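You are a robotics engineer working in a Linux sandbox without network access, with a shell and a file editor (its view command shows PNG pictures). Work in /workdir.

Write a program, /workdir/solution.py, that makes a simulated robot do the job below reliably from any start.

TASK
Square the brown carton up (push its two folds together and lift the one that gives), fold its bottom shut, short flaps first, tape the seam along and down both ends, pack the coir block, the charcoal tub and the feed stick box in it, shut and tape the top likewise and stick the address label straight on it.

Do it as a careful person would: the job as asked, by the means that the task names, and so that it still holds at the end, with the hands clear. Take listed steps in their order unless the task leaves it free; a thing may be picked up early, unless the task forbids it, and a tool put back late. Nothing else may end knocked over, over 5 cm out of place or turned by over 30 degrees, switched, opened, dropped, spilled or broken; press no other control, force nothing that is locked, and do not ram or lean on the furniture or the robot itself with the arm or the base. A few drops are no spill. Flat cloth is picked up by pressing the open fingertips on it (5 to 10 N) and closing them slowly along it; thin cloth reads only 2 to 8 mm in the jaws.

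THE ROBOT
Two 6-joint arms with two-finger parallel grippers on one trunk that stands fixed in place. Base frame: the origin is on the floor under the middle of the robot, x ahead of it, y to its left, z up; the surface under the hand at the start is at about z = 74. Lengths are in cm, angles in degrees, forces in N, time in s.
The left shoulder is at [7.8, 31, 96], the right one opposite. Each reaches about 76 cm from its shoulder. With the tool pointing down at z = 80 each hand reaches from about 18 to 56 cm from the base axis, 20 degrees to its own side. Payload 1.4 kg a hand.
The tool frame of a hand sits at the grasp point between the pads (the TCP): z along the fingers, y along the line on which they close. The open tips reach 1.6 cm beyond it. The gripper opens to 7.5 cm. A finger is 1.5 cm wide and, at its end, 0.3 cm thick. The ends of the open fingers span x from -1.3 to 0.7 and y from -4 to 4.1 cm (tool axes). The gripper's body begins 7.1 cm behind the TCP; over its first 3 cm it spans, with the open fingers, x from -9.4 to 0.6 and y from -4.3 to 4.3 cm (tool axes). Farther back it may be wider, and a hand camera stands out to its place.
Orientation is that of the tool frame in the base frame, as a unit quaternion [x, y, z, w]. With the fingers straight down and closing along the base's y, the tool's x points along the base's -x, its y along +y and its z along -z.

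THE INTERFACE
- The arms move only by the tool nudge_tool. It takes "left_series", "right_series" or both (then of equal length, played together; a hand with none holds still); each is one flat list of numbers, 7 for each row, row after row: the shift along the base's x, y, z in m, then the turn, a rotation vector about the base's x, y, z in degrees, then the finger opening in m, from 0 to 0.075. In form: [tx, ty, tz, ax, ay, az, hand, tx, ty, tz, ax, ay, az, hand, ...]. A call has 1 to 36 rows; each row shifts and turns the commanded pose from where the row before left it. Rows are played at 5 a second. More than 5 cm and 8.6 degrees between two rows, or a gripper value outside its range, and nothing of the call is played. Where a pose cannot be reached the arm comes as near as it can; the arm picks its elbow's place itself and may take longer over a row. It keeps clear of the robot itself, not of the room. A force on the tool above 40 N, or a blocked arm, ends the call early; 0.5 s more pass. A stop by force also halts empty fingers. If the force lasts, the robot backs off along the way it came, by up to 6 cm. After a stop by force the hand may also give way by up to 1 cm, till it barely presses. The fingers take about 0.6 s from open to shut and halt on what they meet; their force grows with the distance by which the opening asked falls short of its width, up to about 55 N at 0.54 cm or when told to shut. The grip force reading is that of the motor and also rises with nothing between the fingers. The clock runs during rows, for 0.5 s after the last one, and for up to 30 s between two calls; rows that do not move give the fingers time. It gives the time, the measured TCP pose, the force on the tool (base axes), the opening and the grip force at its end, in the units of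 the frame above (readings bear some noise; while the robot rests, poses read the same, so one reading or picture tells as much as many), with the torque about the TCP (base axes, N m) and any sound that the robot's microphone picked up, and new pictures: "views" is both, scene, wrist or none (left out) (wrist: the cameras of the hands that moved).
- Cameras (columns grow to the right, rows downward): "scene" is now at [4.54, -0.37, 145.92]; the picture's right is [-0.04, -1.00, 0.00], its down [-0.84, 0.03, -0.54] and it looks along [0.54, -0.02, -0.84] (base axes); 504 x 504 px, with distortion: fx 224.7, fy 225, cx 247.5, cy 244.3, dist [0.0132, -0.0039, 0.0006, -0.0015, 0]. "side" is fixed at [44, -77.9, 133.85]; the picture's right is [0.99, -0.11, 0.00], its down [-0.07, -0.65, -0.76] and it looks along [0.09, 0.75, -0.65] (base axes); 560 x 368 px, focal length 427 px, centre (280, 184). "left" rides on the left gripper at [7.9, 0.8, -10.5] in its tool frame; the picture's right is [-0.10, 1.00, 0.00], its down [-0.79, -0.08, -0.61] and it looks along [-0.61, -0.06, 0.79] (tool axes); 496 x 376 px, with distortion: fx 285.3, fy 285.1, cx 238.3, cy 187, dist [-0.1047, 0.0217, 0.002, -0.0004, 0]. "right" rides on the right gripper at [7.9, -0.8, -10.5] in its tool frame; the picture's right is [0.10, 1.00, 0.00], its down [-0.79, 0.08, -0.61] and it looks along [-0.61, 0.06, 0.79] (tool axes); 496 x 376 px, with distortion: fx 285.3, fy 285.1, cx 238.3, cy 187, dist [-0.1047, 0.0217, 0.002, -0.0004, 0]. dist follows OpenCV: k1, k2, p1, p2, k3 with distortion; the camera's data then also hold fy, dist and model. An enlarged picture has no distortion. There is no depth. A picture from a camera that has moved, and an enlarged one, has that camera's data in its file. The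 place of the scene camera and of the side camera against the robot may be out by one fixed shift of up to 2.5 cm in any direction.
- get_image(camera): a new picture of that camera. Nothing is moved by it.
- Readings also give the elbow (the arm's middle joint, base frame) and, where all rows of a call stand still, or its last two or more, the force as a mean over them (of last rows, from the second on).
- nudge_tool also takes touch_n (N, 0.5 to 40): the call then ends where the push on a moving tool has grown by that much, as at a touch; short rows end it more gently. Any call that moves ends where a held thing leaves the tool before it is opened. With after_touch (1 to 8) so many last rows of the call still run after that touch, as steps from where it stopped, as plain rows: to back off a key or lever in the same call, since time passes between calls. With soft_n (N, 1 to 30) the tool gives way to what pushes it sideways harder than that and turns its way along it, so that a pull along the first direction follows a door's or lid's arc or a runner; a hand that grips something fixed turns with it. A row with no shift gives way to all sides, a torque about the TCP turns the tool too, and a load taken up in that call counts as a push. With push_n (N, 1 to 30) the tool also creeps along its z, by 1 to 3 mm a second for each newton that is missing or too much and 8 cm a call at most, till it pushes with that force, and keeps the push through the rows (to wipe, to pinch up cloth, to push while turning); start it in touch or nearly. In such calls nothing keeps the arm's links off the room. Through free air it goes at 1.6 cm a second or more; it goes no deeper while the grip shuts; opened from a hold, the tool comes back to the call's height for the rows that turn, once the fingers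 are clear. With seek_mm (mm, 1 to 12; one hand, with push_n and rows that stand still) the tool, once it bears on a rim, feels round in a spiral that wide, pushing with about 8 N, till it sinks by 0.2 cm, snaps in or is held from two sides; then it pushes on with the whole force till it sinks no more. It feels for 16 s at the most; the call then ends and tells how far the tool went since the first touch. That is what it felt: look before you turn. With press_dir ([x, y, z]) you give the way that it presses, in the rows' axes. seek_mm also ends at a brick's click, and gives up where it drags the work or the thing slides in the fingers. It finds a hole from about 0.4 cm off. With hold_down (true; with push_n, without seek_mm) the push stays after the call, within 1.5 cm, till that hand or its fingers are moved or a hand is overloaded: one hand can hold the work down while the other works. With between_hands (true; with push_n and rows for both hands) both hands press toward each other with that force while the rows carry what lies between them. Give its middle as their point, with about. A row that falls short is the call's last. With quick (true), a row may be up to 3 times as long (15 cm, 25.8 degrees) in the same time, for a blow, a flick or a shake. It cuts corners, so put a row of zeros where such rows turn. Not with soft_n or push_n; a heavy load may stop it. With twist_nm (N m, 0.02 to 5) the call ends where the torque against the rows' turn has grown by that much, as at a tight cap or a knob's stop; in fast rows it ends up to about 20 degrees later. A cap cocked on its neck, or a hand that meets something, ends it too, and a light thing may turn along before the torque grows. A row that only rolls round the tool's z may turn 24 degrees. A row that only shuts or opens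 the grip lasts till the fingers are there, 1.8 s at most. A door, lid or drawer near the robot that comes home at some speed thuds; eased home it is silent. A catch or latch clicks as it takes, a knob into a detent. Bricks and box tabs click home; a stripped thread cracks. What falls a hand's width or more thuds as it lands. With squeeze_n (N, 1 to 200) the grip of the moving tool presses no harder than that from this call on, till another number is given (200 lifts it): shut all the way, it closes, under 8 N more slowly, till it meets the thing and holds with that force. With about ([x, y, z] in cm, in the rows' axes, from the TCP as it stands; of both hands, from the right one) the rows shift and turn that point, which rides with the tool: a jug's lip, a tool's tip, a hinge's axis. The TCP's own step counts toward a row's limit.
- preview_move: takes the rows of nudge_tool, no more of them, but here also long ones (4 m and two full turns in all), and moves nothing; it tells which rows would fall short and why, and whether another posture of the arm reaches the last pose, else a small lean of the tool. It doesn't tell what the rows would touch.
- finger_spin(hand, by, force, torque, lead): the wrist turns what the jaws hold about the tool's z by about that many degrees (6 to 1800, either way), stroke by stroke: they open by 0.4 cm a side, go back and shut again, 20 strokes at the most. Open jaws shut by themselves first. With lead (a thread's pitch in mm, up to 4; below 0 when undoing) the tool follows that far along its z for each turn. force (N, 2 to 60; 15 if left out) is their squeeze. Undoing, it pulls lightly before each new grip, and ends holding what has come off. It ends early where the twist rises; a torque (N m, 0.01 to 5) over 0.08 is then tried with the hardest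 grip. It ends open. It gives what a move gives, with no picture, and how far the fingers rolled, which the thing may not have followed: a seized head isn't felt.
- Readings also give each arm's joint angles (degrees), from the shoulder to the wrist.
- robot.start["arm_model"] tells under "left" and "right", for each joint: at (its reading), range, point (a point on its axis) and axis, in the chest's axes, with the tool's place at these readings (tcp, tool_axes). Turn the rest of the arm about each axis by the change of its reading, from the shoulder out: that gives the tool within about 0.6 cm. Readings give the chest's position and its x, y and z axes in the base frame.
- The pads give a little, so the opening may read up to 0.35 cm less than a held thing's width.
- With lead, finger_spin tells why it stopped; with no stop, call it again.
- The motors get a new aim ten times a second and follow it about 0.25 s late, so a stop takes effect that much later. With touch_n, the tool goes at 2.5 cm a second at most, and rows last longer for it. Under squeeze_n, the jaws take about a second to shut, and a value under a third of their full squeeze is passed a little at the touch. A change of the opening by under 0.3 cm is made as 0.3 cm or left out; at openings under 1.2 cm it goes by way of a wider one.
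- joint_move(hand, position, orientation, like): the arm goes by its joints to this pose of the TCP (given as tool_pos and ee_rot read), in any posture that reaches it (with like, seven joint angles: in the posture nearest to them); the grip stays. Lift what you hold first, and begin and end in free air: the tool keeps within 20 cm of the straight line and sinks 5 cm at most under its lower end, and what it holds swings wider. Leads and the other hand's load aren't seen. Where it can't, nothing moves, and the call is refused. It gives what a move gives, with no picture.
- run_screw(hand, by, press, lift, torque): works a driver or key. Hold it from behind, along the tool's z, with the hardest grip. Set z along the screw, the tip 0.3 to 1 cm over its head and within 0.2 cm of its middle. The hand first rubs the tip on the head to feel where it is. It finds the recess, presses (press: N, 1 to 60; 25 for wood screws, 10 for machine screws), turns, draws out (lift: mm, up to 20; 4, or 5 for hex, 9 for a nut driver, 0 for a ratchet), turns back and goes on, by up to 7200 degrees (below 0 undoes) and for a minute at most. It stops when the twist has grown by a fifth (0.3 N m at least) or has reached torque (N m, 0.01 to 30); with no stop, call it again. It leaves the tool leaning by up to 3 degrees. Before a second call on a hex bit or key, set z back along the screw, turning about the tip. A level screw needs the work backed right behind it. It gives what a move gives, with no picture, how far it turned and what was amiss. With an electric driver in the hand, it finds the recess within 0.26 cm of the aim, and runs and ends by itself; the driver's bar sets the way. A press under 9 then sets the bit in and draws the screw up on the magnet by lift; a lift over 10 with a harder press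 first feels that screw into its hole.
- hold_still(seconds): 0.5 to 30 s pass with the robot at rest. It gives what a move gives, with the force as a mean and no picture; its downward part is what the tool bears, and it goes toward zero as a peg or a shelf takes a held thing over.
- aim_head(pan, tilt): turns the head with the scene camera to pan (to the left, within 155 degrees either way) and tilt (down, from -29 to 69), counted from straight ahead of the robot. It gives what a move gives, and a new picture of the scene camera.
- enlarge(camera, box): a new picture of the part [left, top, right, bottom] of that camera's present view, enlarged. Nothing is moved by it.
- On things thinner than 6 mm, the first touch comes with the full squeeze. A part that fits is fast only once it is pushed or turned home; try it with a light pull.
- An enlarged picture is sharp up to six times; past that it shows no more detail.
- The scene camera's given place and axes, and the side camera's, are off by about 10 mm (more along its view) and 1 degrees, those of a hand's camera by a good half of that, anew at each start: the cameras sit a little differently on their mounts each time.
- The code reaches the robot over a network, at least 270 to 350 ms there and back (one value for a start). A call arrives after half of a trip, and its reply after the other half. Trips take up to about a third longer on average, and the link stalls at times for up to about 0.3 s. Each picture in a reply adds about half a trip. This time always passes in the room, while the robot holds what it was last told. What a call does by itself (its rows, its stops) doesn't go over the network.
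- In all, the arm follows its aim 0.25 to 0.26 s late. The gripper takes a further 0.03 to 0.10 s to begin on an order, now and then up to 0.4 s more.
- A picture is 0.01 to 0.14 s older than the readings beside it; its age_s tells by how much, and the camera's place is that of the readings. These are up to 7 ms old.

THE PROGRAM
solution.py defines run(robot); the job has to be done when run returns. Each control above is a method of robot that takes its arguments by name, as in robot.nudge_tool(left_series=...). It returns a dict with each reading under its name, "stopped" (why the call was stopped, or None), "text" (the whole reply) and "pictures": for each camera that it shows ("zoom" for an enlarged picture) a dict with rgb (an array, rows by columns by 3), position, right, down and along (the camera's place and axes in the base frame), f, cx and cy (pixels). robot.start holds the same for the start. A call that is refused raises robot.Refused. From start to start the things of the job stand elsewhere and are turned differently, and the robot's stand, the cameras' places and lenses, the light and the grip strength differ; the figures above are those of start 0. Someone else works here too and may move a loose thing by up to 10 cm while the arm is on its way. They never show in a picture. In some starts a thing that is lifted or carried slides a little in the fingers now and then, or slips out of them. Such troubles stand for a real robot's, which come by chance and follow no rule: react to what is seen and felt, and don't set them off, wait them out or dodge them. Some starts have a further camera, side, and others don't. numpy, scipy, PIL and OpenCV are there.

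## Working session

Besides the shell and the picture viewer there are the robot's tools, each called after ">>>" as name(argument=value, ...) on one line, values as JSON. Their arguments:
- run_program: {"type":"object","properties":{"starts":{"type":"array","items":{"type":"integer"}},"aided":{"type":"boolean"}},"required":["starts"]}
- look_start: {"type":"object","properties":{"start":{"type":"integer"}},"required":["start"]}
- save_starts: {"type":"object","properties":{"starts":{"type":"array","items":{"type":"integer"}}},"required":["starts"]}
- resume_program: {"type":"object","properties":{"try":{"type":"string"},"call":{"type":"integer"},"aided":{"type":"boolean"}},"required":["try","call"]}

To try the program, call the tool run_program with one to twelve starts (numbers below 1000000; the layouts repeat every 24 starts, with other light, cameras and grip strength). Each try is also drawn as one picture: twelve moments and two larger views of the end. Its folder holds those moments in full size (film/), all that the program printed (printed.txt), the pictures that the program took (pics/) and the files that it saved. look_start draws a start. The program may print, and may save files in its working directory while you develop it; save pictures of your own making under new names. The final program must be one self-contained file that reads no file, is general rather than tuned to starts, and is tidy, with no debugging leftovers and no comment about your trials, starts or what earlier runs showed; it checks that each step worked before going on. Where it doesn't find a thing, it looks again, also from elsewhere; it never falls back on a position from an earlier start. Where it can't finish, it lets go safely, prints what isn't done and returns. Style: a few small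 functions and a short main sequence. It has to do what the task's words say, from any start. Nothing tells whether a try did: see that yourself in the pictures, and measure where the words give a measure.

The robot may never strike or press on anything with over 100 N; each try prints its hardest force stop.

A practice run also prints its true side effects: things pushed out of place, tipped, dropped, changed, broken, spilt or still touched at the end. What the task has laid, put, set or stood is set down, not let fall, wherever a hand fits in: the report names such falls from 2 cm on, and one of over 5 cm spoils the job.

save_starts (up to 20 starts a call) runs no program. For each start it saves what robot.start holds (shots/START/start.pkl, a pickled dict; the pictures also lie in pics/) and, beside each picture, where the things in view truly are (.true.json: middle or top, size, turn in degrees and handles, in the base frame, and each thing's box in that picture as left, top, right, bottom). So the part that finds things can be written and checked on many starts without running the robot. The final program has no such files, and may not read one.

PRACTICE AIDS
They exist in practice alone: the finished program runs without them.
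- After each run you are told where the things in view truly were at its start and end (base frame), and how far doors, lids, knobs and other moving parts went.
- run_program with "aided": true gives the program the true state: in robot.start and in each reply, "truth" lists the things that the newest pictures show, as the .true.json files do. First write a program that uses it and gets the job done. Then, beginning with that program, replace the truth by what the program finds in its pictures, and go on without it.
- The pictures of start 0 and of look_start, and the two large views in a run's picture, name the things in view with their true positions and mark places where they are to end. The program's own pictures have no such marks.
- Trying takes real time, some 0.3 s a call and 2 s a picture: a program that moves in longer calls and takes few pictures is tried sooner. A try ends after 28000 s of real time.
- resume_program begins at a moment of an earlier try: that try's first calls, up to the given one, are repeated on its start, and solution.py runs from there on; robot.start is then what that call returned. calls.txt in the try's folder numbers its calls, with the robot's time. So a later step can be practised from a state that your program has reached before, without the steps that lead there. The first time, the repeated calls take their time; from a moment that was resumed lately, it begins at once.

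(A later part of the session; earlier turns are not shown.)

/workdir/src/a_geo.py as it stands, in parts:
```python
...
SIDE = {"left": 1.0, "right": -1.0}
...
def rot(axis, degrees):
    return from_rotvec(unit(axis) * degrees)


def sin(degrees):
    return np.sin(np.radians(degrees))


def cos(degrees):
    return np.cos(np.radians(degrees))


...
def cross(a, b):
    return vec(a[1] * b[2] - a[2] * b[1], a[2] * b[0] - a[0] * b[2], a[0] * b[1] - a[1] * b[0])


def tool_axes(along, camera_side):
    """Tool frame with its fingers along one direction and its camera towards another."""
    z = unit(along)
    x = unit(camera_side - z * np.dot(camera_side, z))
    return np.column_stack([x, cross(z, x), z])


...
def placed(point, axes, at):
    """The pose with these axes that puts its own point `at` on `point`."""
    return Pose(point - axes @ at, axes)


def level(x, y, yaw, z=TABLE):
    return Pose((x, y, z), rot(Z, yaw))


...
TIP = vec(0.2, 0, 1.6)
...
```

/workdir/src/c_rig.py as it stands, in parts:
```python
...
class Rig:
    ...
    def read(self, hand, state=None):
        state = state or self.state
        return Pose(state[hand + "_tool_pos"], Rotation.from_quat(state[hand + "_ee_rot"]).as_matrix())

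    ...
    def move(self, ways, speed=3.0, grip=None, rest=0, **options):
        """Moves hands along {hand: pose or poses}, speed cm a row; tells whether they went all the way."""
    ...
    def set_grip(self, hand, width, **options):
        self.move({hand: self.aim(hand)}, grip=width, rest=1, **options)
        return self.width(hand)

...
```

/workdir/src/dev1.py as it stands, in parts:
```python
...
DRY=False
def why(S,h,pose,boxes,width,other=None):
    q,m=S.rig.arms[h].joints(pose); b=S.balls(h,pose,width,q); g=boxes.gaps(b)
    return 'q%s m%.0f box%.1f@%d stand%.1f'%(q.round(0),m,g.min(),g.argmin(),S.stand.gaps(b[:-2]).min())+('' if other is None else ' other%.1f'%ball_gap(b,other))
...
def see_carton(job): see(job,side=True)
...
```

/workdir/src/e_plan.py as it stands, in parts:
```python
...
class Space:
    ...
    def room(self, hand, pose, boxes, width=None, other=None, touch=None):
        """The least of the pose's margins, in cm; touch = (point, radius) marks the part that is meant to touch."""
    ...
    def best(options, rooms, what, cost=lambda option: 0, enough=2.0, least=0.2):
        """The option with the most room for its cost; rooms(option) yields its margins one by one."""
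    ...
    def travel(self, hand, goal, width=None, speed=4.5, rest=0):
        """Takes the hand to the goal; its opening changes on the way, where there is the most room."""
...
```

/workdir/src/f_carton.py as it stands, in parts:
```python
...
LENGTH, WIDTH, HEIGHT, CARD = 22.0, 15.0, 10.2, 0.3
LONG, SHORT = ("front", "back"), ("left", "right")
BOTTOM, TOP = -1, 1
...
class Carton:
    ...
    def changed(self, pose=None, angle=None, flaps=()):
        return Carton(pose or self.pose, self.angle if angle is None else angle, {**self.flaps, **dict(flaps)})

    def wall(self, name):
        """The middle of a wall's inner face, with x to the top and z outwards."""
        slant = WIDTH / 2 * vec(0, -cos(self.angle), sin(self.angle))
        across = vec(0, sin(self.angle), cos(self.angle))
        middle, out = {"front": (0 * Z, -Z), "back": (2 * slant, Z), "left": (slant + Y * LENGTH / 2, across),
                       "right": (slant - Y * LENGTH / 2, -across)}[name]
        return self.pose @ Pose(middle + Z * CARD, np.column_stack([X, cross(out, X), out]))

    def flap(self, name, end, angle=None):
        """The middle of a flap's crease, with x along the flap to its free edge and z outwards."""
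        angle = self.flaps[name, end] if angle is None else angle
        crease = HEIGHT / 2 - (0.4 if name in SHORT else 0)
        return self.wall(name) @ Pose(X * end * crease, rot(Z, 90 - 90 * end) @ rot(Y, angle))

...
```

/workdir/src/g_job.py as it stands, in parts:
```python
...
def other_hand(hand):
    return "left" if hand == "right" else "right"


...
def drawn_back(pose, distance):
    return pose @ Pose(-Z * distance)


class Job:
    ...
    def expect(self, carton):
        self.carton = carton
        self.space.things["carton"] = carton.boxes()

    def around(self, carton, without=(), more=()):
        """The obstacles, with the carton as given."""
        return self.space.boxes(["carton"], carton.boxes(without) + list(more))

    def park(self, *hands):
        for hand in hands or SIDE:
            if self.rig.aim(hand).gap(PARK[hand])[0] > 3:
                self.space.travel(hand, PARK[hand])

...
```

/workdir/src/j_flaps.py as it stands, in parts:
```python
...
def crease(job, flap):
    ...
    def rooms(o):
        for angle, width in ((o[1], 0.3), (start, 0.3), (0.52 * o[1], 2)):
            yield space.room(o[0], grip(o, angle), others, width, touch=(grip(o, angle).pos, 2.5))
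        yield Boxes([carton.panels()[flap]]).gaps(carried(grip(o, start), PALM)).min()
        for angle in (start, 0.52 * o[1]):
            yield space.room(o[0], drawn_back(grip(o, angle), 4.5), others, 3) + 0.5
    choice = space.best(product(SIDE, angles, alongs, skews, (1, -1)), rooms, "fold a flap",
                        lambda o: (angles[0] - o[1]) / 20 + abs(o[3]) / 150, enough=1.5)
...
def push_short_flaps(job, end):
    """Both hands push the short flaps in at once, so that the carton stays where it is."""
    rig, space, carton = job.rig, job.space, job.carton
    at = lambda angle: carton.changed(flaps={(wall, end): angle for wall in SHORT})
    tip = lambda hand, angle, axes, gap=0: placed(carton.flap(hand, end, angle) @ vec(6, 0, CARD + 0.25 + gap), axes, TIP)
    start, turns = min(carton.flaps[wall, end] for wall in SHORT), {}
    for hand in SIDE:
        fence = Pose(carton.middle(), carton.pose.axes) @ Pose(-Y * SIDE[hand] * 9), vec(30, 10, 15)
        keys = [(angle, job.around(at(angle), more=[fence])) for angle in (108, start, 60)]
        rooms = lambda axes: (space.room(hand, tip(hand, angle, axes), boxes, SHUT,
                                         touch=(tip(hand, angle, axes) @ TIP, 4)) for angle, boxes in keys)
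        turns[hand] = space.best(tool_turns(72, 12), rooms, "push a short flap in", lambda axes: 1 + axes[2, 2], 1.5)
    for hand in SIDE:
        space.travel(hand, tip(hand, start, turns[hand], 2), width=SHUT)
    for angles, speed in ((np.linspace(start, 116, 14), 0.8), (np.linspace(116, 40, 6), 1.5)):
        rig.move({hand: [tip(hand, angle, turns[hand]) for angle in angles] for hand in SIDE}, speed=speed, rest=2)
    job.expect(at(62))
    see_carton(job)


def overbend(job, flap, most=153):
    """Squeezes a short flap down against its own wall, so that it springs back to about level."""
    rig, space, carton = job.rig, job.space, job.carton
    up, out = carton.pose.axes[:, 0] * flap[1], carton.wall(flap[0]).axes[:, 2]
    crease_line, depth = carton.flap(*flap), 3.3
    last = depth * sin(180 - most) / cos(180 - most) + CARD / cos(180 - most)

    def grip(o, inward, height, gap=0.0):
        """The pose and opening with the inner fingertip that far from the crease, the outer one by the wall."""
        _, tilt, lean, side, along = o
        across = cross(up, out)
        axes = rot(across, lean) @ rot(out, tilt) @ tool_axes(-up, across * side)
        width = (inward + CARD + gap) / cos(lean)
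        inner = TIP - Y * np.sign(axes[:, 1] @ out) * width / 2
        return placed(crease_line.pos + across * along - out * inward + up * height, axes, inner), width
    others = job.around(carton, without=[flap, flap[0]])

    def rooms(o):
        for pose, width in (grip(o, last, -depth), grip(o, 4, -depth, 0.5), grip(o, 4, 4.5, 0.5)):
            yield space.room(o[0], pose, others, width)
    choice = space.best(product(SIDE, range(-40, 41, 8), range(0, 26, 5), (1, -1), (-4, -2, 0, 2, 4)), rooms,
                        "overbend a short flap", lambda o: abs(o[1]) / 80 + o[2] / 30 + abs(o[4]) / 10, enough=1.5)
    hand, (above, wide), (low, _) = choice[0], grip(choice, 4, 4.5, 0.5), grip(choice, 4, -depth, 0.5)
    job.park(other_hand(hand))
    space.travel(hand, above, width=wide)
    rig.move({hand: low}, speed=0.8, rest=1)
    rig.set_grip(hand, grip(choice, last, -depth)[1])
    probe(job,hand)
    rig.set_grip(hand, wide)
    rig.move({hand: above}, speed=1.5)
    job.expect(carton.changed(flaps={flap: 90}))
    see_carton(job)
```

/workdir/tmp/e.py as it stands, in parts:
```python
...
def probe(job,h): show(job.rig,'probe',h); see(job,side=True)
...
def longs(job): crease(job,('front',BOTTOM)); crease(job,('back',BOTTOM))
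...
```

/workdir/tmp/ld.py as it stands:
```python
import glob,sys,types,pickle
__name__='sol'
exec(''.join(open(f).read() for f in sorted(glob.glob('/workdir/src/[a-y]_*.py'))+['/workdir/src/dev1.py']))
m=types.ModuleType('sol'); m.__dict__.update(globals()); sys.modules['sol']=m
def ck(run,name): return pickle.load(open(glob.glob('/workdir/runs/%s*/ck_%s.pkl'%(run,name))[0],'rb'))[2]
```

>>> resume_program(try="056_start0", call=108, aided=true)

```text
start 0: the program ran to its end; ended at 359 s after 31 calls; force stops 1, the hardest at 53 N; side effects: none; picture: runs/058_start0/film.png
truly, at the start (base frame, cm): coir block middle [48.6, 3.6, 75.8], turned 7.0 degrees; brown carton inside top [40.8, -13.5, 81.8], turned -93.0 degrees; charcoal tub middle [68.4, -2.0, 76.8], turned -6.0 degrees; feed stick box middle [50.8, 15.9, 75.5], turned -97.0 degrees; address label middle [62.9, 12.0, 81.5], turned -83.0 degrees; brown carton back bottom flap middle [35.5, -28.2, 75.1], turned to 0.0 degrees (shut 90.0, open 0.0); brown carton front bottom flap middle [36.3, -13.2, 74.2], turned to 0.0 degrees (shut 90.0, open 0.0); brown carton right bottom flap middle [35.7, -31.7, 74.4], turned to -0.0 degrees (shut 90.0, open 0.0); brown carton left bottom flap middle [36.9, -9.7, 74.8], turned to 0.0 degrees (shut 90.0, open 0.0); brown carton back wall middle [44.4, -28.7, 75.1], turned to 178.0 degrees (shut 90.0, open 0.0); brown carton right wall middle [44.1, -32.2, 74.4], turned to 2.0 degrees (shut 90.0, open 0.0); brown carton left wall middle [45.4, -10.2, 74.8], turned to 2.0 degrees (shut 90.0, open 0.0); brown carton back top flap middle [53.2, -29.2, 75.1], turned to 0.0 degrees (shut 90.0, open 0.0); brown carton front top flap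 middle [54.1, -14.2, 74.2], turned to 0.0 degrees (shut 90.0, open 0.0); brown carton left top flap middle [53.9, -10.7, 74.8], turned to 0.0 degrees (shut 90.0, open 0.0); green tape gun middle [46.9, -49.0, 76.9], turned 5.0 degrees
truly, at the end (base frame, cm): brown carton middle [34.2, -23.9, 89.7], turned -47.0 degrees; coir block middle [48.8, 4.1, 75.8], turned 3.0 degrees; charcoal tub middle [68.4, -2.0, 76.8], turned -6.0 degrees; feed stick box middle [50.8, 15.9, 75.5], turned -97.0 degrees; address label middle [62.9, 12.0, 81.5], turned -83.0 degrees; brown carton front bottom flap middle [40.6, -17.9, 90.7], turned to -11.6 degrees (shut 90.0, open 0.0); brown carton left bottom flap middle [34.1, -13.3, 82.3], turned to 52.5 degrees (shut 90.0, open 0.0); brown carton front top flap middle [27.7, -30.0, 89.4], turned to -0.0 degrees (shut 90.0, open 0.0); brown carton left wall middle [26.9, -15.8, 82.0], turned to 87.3 degrees (shut 90.0, open 0.0); brown carton right top flap middle [36.0, -38.0, 81.8], turned to -0.0 degrees (shut 90.0, open 0.0); brown carton left top flap middle [20.8, -21.7, 81.8], turned to 1.4 degrees (shut 90.0, open 0.0); brown carton right bottom flap middle [43.2, -26.0, 82.0], turned to 85.7 degrees (shut 90.0, open 0.0); brown carton back bottom flap middle [41.4, -18.0, 74.3], turned to -3.7 degrees (shut 90.0, open 0.0); brown carton back wall middle [34.9, -24.1, 74.3], turned to 92.7 degrees (shut 90.0, open 0.0); brown carton right wall middle [42.2, -32.2, 82.0], turned to 87.3 degrees (shut 90.0, open 0.0); brown carton back top flap middle [28.5, -30.2, 74.2], turned to 1.4 degrees (shut 90.0, open 0.0)
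truly, parts that move: brown carton back bottom flap turns from 90 (shut) to 0 (open) degrees: 0 at the start, -18 to 0 on the way, -3.7 at the end; brown carton front bottom flap turns from 90 (shut) to 0 (open) degrees: 0 at the start, -31.2 to 0.1 on the way, -11.6 at the end; brown carton right bottom flap turns from 90 (shut) to 0 (open) degrees: -0 at the start, -0.3 to 155.7 on the way, 85.7 at the end; brown carton left bottom flap turns from 90 (shut) to 0 (open) degrees: 0 at the start, 0 to 101.6 on the way, 52.5 at the end; brown carton back wall turns from 90 (shut) to 0 (open) degrees: 178 at the start, 92.3 to 178 on the way, 92.7 at the end; brown carton right wall turns from 90 (shut) to 0 (open) degrees: 2 at the start, 2 to 87.7 on the way, 87.3 at the end; brown carton left wall turns from 90 (shut) to 0 (open) degrees: 2 at the start, 2 to 87.7 on the way, 87.3 at the end; brown carton back top flap turns from 90 (shut) to 0 (open) degrees: 0 at the start, 0 to 5.2 on the way, 1.4 at the end
   > overbend a short flap ['left', -16, 20, 1, 2] room 1.6 0s
  !! call 112 ['stops so far: 1, the hardest at 53 N', 'stopped in row 10 (left hand): the force on the tool passed its limit at 53 N (the readings are from after the stop); the commanded pose is now the measured one'] [[53.5, 34.9, 0.0, 72.2, 46.0, 101.3, 78.2]]
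probe l t305 pos [ 36.28 -12.72  93.53] lag [-0.06  0.14 -0.21] [0.5 0.3 0.1] F [1.1 0.3 4.1] w 2.45 
    carton [ 43.8 -20.7  29.6  90. ] roll 0 z -0.1 ang 87.1 bb=-6 lb=66 rb=58
    carton [ 44.1 -21.3  30.3  89.9] roll 0 z -0.1 ang 87.1 bb=-6 lb=53 rb=58
   > overbend a short flap ['right', 24, 25, -1, 0] room 1.7 0s
probe r t326 pos [ 48.82 -30.28  88.35] lag [-0.01 -0.14  0.06] [ 0.1 -0.1  0.1] F [-3.3  0.8 -0.9] w 2.45 
    carton [ 43.9 -20.6  30.   89.6] roll 0 z -0.1 ang 86.6 bb=-6 lb=53 rb=156
    carton [ 44.3 -21.5  29.5  90. ] roll -0 z -0.1 ang 87.4 bb=-6 lb=53 rb=101
-- overb done, call 129, t 331
   > fold a flap ['left', 74, 9.5, 80, 1] room 1.4 0s
    carton [ 34.5 -24.   43.1 178.5] roll 0 z 0.0 ang 87.3 bb=-4 fb=-12 lb=52 rb=86
  no fold a flap ('left', 70, 5, -60, -1) [-1.24 -0.18  0.48  1.11 -1.25  2.17]
  no fold a flap ('left', 82, 8, -50, -1) [-1.23 -0.57  1.98  3.1  -1.35  3.61]
  no fold a flap ('left', 78, 8, -50, -1) [-1.27 -0.57  2.09  3.1  -1.35  3.8 ]
Traceback (most recent call last):
  File "solution.py", line 1322, in run
    step(job); job.rig.robot=None
    ~~~~^^^^^
  File "solution.py", line 1274, in longs
    def longs(job): crease(job,('front',BOTTOM)); crease(job,('back',BOTTOM))
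                                                  ~~~~~~^^^^^^^^^^^^^^^^^^^^^
  File "solution.py", line 914, in crease
    choice = space.best(product(SIDE, angles, alongs, skews, (1, -1)), rooms, "fold a flap",
  File "solution.py", line 1253, in _best2
    t0=time.time(); o=_best(options,rooms,what,*a,**k)
                      ~~~~~^^^^^^^^^^^^^^^^^^^^^^^^^^^
  File "solution.py", line 654, in best
    raise Failed("found no way to " + what)
sol.Failed: found no way to fold a flap
```

```bash
cd /workdir && python3 - <<'EOF'
s=open('src/j_flaps.py').read()
s=s.replace('''        for pose, width in (grip(o, last, -depth), grip(o, 4, -depth, 0.5), grip(o, 4, 4.5, 0.5)):
''','''        for height in np.linspace(-depth, 4.5, 7):
            pose, width = grip(o, 4, height, 0.5)
''').replace("grip(choice, last, -depth)[1])","grip(choice, last, -depth)[1])")
s=s.replace('''        for angle, width in ((o[1], 0.3), (start, 0.3), (0.52 * o[1], 2)):
            yield space.room(o[0], grip(o, angle), others, width, touch=(grip(o, angle).pos, 2.5))
''','''        for angle in np.linspace(o[1], start, 8):
            yield space.room(o[0], grip(o, angle), others, 0.3, touch=(grip(o, angle).pos, 2.5))
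''').replace('''        for angle in (start, 0.52 * o[1]):
            yield space.room(o[0], drawn_back(grip(o, angle), 4.5), others, 3) + 0.5
''','''        for angle, back in product((start, 0.52 * o[1]), (4.5, 2)):
            yield space.room(o[0], drawn_back(grip(o, angle), back), others, 3) + 0.5
''').replace("for angle in (108, start, 60)]","for angle in (108, start, 45, 65, 85)]")
open('src/j_flaps.py','w').write(s)
EOF
cat > tmp/t4.py <<'EOF'
exec(open('/workdir/tmp/ld.py').read())
job=ck('056','shorts'); S=job.space; c=job.carton; flap=('left',BOTTOM)
up,out=c.pose.axes[:,0]*flap[1],c.wall('left').axes[:,2]; across=cross(up,out); axes=rot(across,20)@rot(out,-16)@tool_axes(-up,across); w=4.8/cos(20)
for h in np.arange(4.5,-3.4,-1):
    p=placed(c.flap(*flap).pos+across*2-out*4+up*h,axes,TIP-Y*np.sign(axes[:,1]@out)*w/2); print(h,p.pos,why(S,'left',p,job.around(c,[flap,'left']),w))
EOF
python3 tmp/t4.py; ./m overb,longs,gunturn,gunpick,first,hold2,second,cut 056 shorts +v | grep ">\|DRY\|resume\|rror"
```

```text
4.5 [ 36.44 -12.34  96.44] q[-53.  39.  57.  61. -11. -78.] m13 box3.9@27 stand10.6
3.5 [ 36.44 -12.34  95.44] q[-53.  39.  60.  59. -11. -78.] m15 box3.6@30 stand10.6
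2.5 [ 36.44 -12.34  94.44] q[-53.  39.  63.  56. -11. -78.] m17 box3.2@35 stand10.6
1.5 [ 36.44 -12.34  93.44] q[-53.  39.  65.  54. -11. -78.] m18 box2.8@34 stand10.6
0.5 [ 36.44 -12.34  92.44] q[-53.  39.  67.  52. -11. -78.] m20 box2.4@49 stand10.6
-0.5 [ 36.44 -12.34  91.44] q[-53.  39.  69.  49. -11. -78.] m22 box1.9@49 stand10.6
-1.5 [ 36.44 -12.34  90.44] q[-53.  39.  71.  47. -11. -78.] m23 box1.6@49 stand10.6
-2.5 [ 36.44 -12.34  89.44] q[-53.  39.  73.  45. -11. -78.] m25 box1.6@48 stand10.6
   > overbend a short flap ['left', -16, 20, 1, 2] room 1.6 0s
   > overbend a short flap ['right', 16, 20, -1, -2] room 1.5 0s
   > fold a flap ['left', 74, 9.5, 80, 1] room 1.8 0s
   > fold a flap ['left', 78, 9.5, -90, -1] room 1.0 0s
   > move the tape gun [0, 1] room 1.8 0s
   > hold the flaps [35, 1] room 0.8 0s
   > hold the carton [(array([-0.2, -0.7, -0.7]), array([-0.2, -0.6,  0.7])), 7] room 1.1 0s
resume 056_start0 call 108
```

```bash
cd /workdir; python3 - <<'EOF'
s=open('src/j_flaps.py').read()
a=s.index("def overbend(")
s=s[:a]+'''def overbend(job, flap, most=153):
    """Squeezes a short flap down against its own wall, so that it springs back to about level."""
    rig, space, carton = job.rig, job.space, job.carton
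    up, out = carton.pose.axes[:, 0] * flap[1], carton.wall(flap[0]).axes[:, 2]
    across, depth, span = cross(up, out), 3.3, 5.3

    def way(o):
        """Down with the outer fingertip well clear of the wall, then in until it is beside it."""
        _, tilt, lean, side, along = o
        axes = rot(across, lean) @ rot(out, tilt) @ tool_axes(-up, across * side)
        inner = TIP - Y * np.sign(axes[:, 1] @ out) * span / cos(lean) / 2
        passed = span * sin(lean) / cos(lean) - 1
        return [placed(carton.flap(*flap).pos + across * along - out * inward + up * height, axes, inner)
                for inward, height in (*zip(repeat(3.5), np.linspace(4.5, passed, 4)), (4.1, -1.6), (4.7, -depth))]
    others = job.around(carton, without=[flap, flap[0]])
    choice = space.best(product(SIDE, range(-40, 41, 8), range(0, 26, 5), (1, -1), (-4, -2, 0, 2, 4)),
                        lambda o: (space.room(o[0], pose, others, span) for pose in way(o)[::-1]),
                        "overbend a short flap", lambda o: abs(o[1]) / 80 + o[2] / 30 + abs(o[4]) / 10, enough=1.5)
    hand, lean, poses = choice[0], choice[2], way(choice)
    job.park(other_hand(hand))
    space.travel(hand, poses[0], width=span / cos(lean))
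    rig.move({hand: poses}, speed=0.8, rest=1, touch_n=18)
    rig.set_grip(hand, ((depth * sin(180 - most) + CARD) / cos(180 - most) + CARD) / cos(lean))
    probe(job,hand)
    rig.set_grip(hand, span / cos(lean))
    rig.move({hand: poses[::-1]}, speed=1.5)
    job.expect(carton.changed(flaps={flap: 90}))
    see_carton(job)
'''
open('src/j_flaps.py','w').write(s)
s=open('tmp/e.py').read()
s=s.replace("def longs(job): ","def longs(job): assert DRY or min(job.carton.flaps[w,BOTTOM] for w in SHORT)>82; ")
open('tmp/e.py','w').write(s)
EOF
./m overb,longs,gunturn,gunpick,first,hold2,second,cut 056 shorts +v | grep ">\|DRY\|resume\|rror"
```

```text
   > overbend a short flap ['left', -16, 25, 1, 2] room 2.0 1s
   > overbend a short flap ['right', 24, 25, -1, 0] room 1.3 1s
   > fold a flap ['left', 74, 9.5, 80, 1] room 1.8 0s
   > fold a flap ['left', 78, 9.5, -90, -1] room 1.0 1s
   > move the tape gun [0, 1] room 1.8 0s
   > hold the flaps [35, 1] room 0.8 0s
   > hold the carton [(array([-0.2, -0.7, -0.7]), array([-0.2, -0.6,  0.7])), 7] room 1.1 0s
resume 056_start0 call 108
```

>>> resume_program(try="056_start0", call=108, aided=true)

```text
start 0: the program ran to its end; ended at 530 s after 92 calls; force stops 0; side effects: swap gun is still touched; picture: runs/059_start0/film.png
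truly, at the start (base frame, cm): coir block middle [48.6, 3.6, 75.8], turned 7.0 degrees; brown carton inside top [40.8, -13.5, 81.8], turned -93.0 degrees; charcoal tub middle [68.4, -2.0, 76.8], turned -6.0 degrees; feed stick box middle [50.8, 15.9, 75.5], turned -97.0 degrees; address label middle [62.9, 12.0, 81.5], turned -83.0 degrees; brown carton back bottom flap middle [35.5, -28.2, 75.1], turned to 0.0 degrees (shut 90.0, open 0.0); brown carton front bottom flap middle [36.3, -13.2, 74.2], turned to 0.0 degrees (shut 90.0, open 0.0); brown carton right bottom flap middle [35.7, -31.7, 74.4], turned to -0.0 degrees (shut 90.0, open 0.0); brown carton left bottom flap middle [36.9, -9.7, 74.8], turned to 0.0 degrees (shut 90.0, open 0.0); brown carton back wall middle [44.4, -28.7, 75.1], turned to 178.0 degrees (shut 90.0, open 0.0); brown carton right wall middle [44.1, -32.2, 74.4], turned to 2.0 degrees (shut 90.0, open 0.0); brown carton left wall middle [45.4, -10.2, 74.8], turned to 2.0 degrees (shut 90.0, open 0.0); brown carton back top flap middle [53.2, -29.2, 75.1], turned to 0.0 degrees (shut 90.0, open 0.0); brown carton front top flap middle [54.1, -14.2, 74.2], turned to 0.0 degrees (shut 90.0, open 0.0); brown carton left top flap middle [53.9, -10.7, 74.8], turned to 0.0 degrees (shut 90.0, open 0.0); green tape gun middle [46.9, -49.0, 76.9], turned 5.0 degrees
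truly, at the end (base frame, cm): brown carton middle [39.1, -25.7, 86.6], turned -55.0 degrees; coir block middle [48.8, 4.1, 75.8], turned 3.0 degrees; brown carton inside top [45.4, -21.3, 91.1], turned -55.0 degrees; charcoal tub middle [68.4, -2.0, 76.8], turned -6.0 degrees; feed stick box middle [50.8, 15.9, 75.5], turned -97.0 degrees; address label middle [62.9, 12.0, 81.5], turned -83.0 degrees; green tape gun middle [44.7, -55.3, 85.9], turned 50.0 degrees; brown carton right wall middle [51.8, -30.6, 86.6], turned to 89.3 degrees (shut 90.0, open 0.0); brown carton right top flap middle [51.8, -30.6, 78.2], turned to -0.0 degrees (shut 90.0, open 0.0); brown carton right bottom flap middle [49.7, -27.4, 91.3], turned to 90.0 degrees (shut 90.0, open 0.0); brown carton front top flap middle [39.1, -25.7, 77.8], turned to 1.0 degrees (shut 90.0, open 0.0); brown carton front bottom flap middle [42.2, -23.5, 91.7], turned to 90.3 degrees (shut 90.0, open 0.0); yellow cloth middle [79.8, -50.2, 76.5], its own corners [[86.6, -43.8, 74.1], [81.1, -52.2, 74.1], [71.6, -63.4, 74.1], [75.9, -40.9, 74.4]], 25% lying open; brown carton back bottom flap middle [48.7, -19.3, 91.7], turned to 90.3 degrees (shut 90.0, open 0.0); brown carton back wall middle [51.8, -17.1, 86.6], turned to 90.7 degrees (shut 90.0, open 0.0)
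truly, parts that move: brown carton back bottom flap turns from 90 (shut) to 0 (open) degrees: 0 at the start, -6.9 to 90.3 on the way, 90.3 at the end; brown carton front bottom flap turns from 90 (shut) to 0 (open) degrees: 0 at the start, -1.5 to 90.3 on the way, 90.3 at the end; brown carton right bottom flap turns from 90 (shut) to 0 (open) degrees: -0 at the start, -0 to 155.3 on the way, 90 at the end; brown carton left bottom flap turns from 90 (shut) to 0 (open) degrees: 0 at the start, 0 to 153.4 on the way, 90 at the end; brown carton back wall turns from 90 (shut) to 0 (open) degrees: 178 at the start, 90.3 to 178 on the way, 90.7 at the end; brown carton right wall turns from 90 (shut) to 0 (open) degrees: 2 at the start, 2 to 89.7 on the way, 89.3 at the end; brown carton left wall turns from 90 (shut) to 0 (open) degrees: 2 at the start, 2 to 89.7 on the way, 89.3 at the end; brown carton back top flap turns from 90 (shut) to 0 (open) degrees: 0 at the start, -0.6 to 1.8 on the way, -0 at the end
9  9.04 -1.27] [-1.  3. 23.]  []
    carton [ 43.7 -21.1  27.   90. ] roll 0 z -0.2 ang 89.3 bb=90 fb=90 lb=90 rb=90
wall roller [ -0.03 -12.2   -2.47] lean -26 F [-1. -4. -6.] L [ 0.01  9.05 -1.24] [-0.  4. 23.]  ['heard: rip']
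up -1.8 roller [ -0.04 -12.27  -1.74] lean -26 F [ 1. -3. -6.] L [ 0.01  9.05 -1.23] [-1.  3. 22.]  []
up -1.1 roller [ -0.09 -12.22  -1.04] lean -26 F [-0. -3. -5.] L [ 0.01  9.05 -1.23] [-1.  4. 23.]  []
up -0.4 roller [ -0.06 -12.23  -0.34] lean -26 F [ 0. -3. -6.] L [ 0.01  9.05 -1.23] [ 0.  3. 23.]  []
up 0.3 roller [-0.82 -9.8   1.36] lean -31 F [ 1. -2. -4.] L [ 0.01  9.05 -1.23] [-0.  3. 22.]  ['heard: rip']
half roller [-0.08  0.19  1.07] lean -0 F [ 1. -3.  7.] L [ 0.02  9.03 -1.02] [ 0.  3. 23.]  ['heard: rip, rip, rip']
    carton [ 43.7 -21.1  27.1  90. ] roll 0 z -0.1 ang 89.3 bb=90 fb=90 lb=90 rb=90
-- first done, call 176, t 462
   > hold the carton [(array([-0.2, -0.7, -0.7]), array([-0.2, -0.6,  0.7])), 7] room 0.9 0s
hold2 roller [-0.12  0.34  1.08] lean -1 F [ 1. -2.  6.] L [5.6  7.86 0.38] [ 0.  0. 12.]  []
    carton [ 43.7 -21.1  27.   90. ] roll 0 z -0.1 ang 89.3 bb=90 fb=90 lb=90 rb=90
-- hold2 done, call 182, t 479
top roller [-0.31  8.54  1.1 ] lean 45 F [-1. -1.  1.] L [5.59 7.86 0.39] [ 0.  0. 11.]  ['heard: rip, rip, rip, rip']
on 9.2 roller [-0.21  9.27  1.07] lean 45 F [-0. -0.  3.] L [5.58 7.86 0.39] [ 0.  0. 11.]  []
on 9.9 roller [-0.3   9.86  1.07] lean 45 F [-1. -2.  1.] L [5.58 7.86 0.39] [-1.  0. 10.]  ['heard: rip']
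on 10.6 roller [-0.21 10.6   1.08] lean 45 F [-1. -1.  0.] L [5.58 7.86 0.39] [-1.  1. 11.]  []
on 11.3 roller [-0.27 13.01 -0.3 ] lean 41 F [-0. -1. -2.] L [5.58 7.86 0.39] [-1.  2. 10.]  []
down roller [-0.27 11.49 -5.33] lean 46 F [-1.  3. -2.] L [5.7  7.64 0.38] [-2.  2.  9.]  ['heard: rip, rip']
    carton [ 44.9 -21.4  32.3  90. ] roll 0 z -0.1 ang 89.3 bb=90 fb=90 lb=90 rb=90
-- second done, call 189, t 496
cut roller [ 0.03 11.45 -5.26] lean 36 F [ 1.  6. -4.] L [5.82 7.45 0.4 ] [-2.  1.  8.]  ['heard: snap']
cut roller [ 0.64 11.87 -4.88] lean 26 F [-0.  7. -2.] L [5.82 7.45 0.39] [-1.  1.  9.]  []
cut roller [ 0.97 12.5  -4.39] lean 15 F [-1.  7. -2.] L [5.83 7.44 0.38] [-0.  0. 10.]  []
off roller [-0.25 -0.12  6.09] lean 0 F [-1.  1. -5.] L [5.81 7.46 0.39] [-0.  1.  9.]  []
    carton [ 45.4 -21.4  34.7  90. ] roll 0 z -0.2 ang 89.3 bb=90 fb=90 lb=90 rb=90
    carton [ 45.5 -21.4  34.7  90.1] roll 0 z -0.1 ang 89.3 bb=90 fb=90 lb=90 rb=90
-- cut done, call 200, t 529
```

```bash
cd /workdir; wc -l src/*.py tmp/e.py tmp/e_square.py
```

```text
  205 src/a_geo.py
  118 src/b_view.py
  110 src/c_rig.py
   40 src/cam.py
  116 src/d_cal.py
  107 src/dev0.py
  121 src/dev1.py
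  148 src/e_plan.py
   69 src/f_carton.py
   44 src/g_job.py
   29 src/harness.py
   83 src/i_turn.py
   83 src/j_flaps.py
  165 src/k_tape.py
   96 src/kin.py
   43 src/rec.py
   28 tmp/e.py
   46 tmp/e_square.py
 1651 total
```

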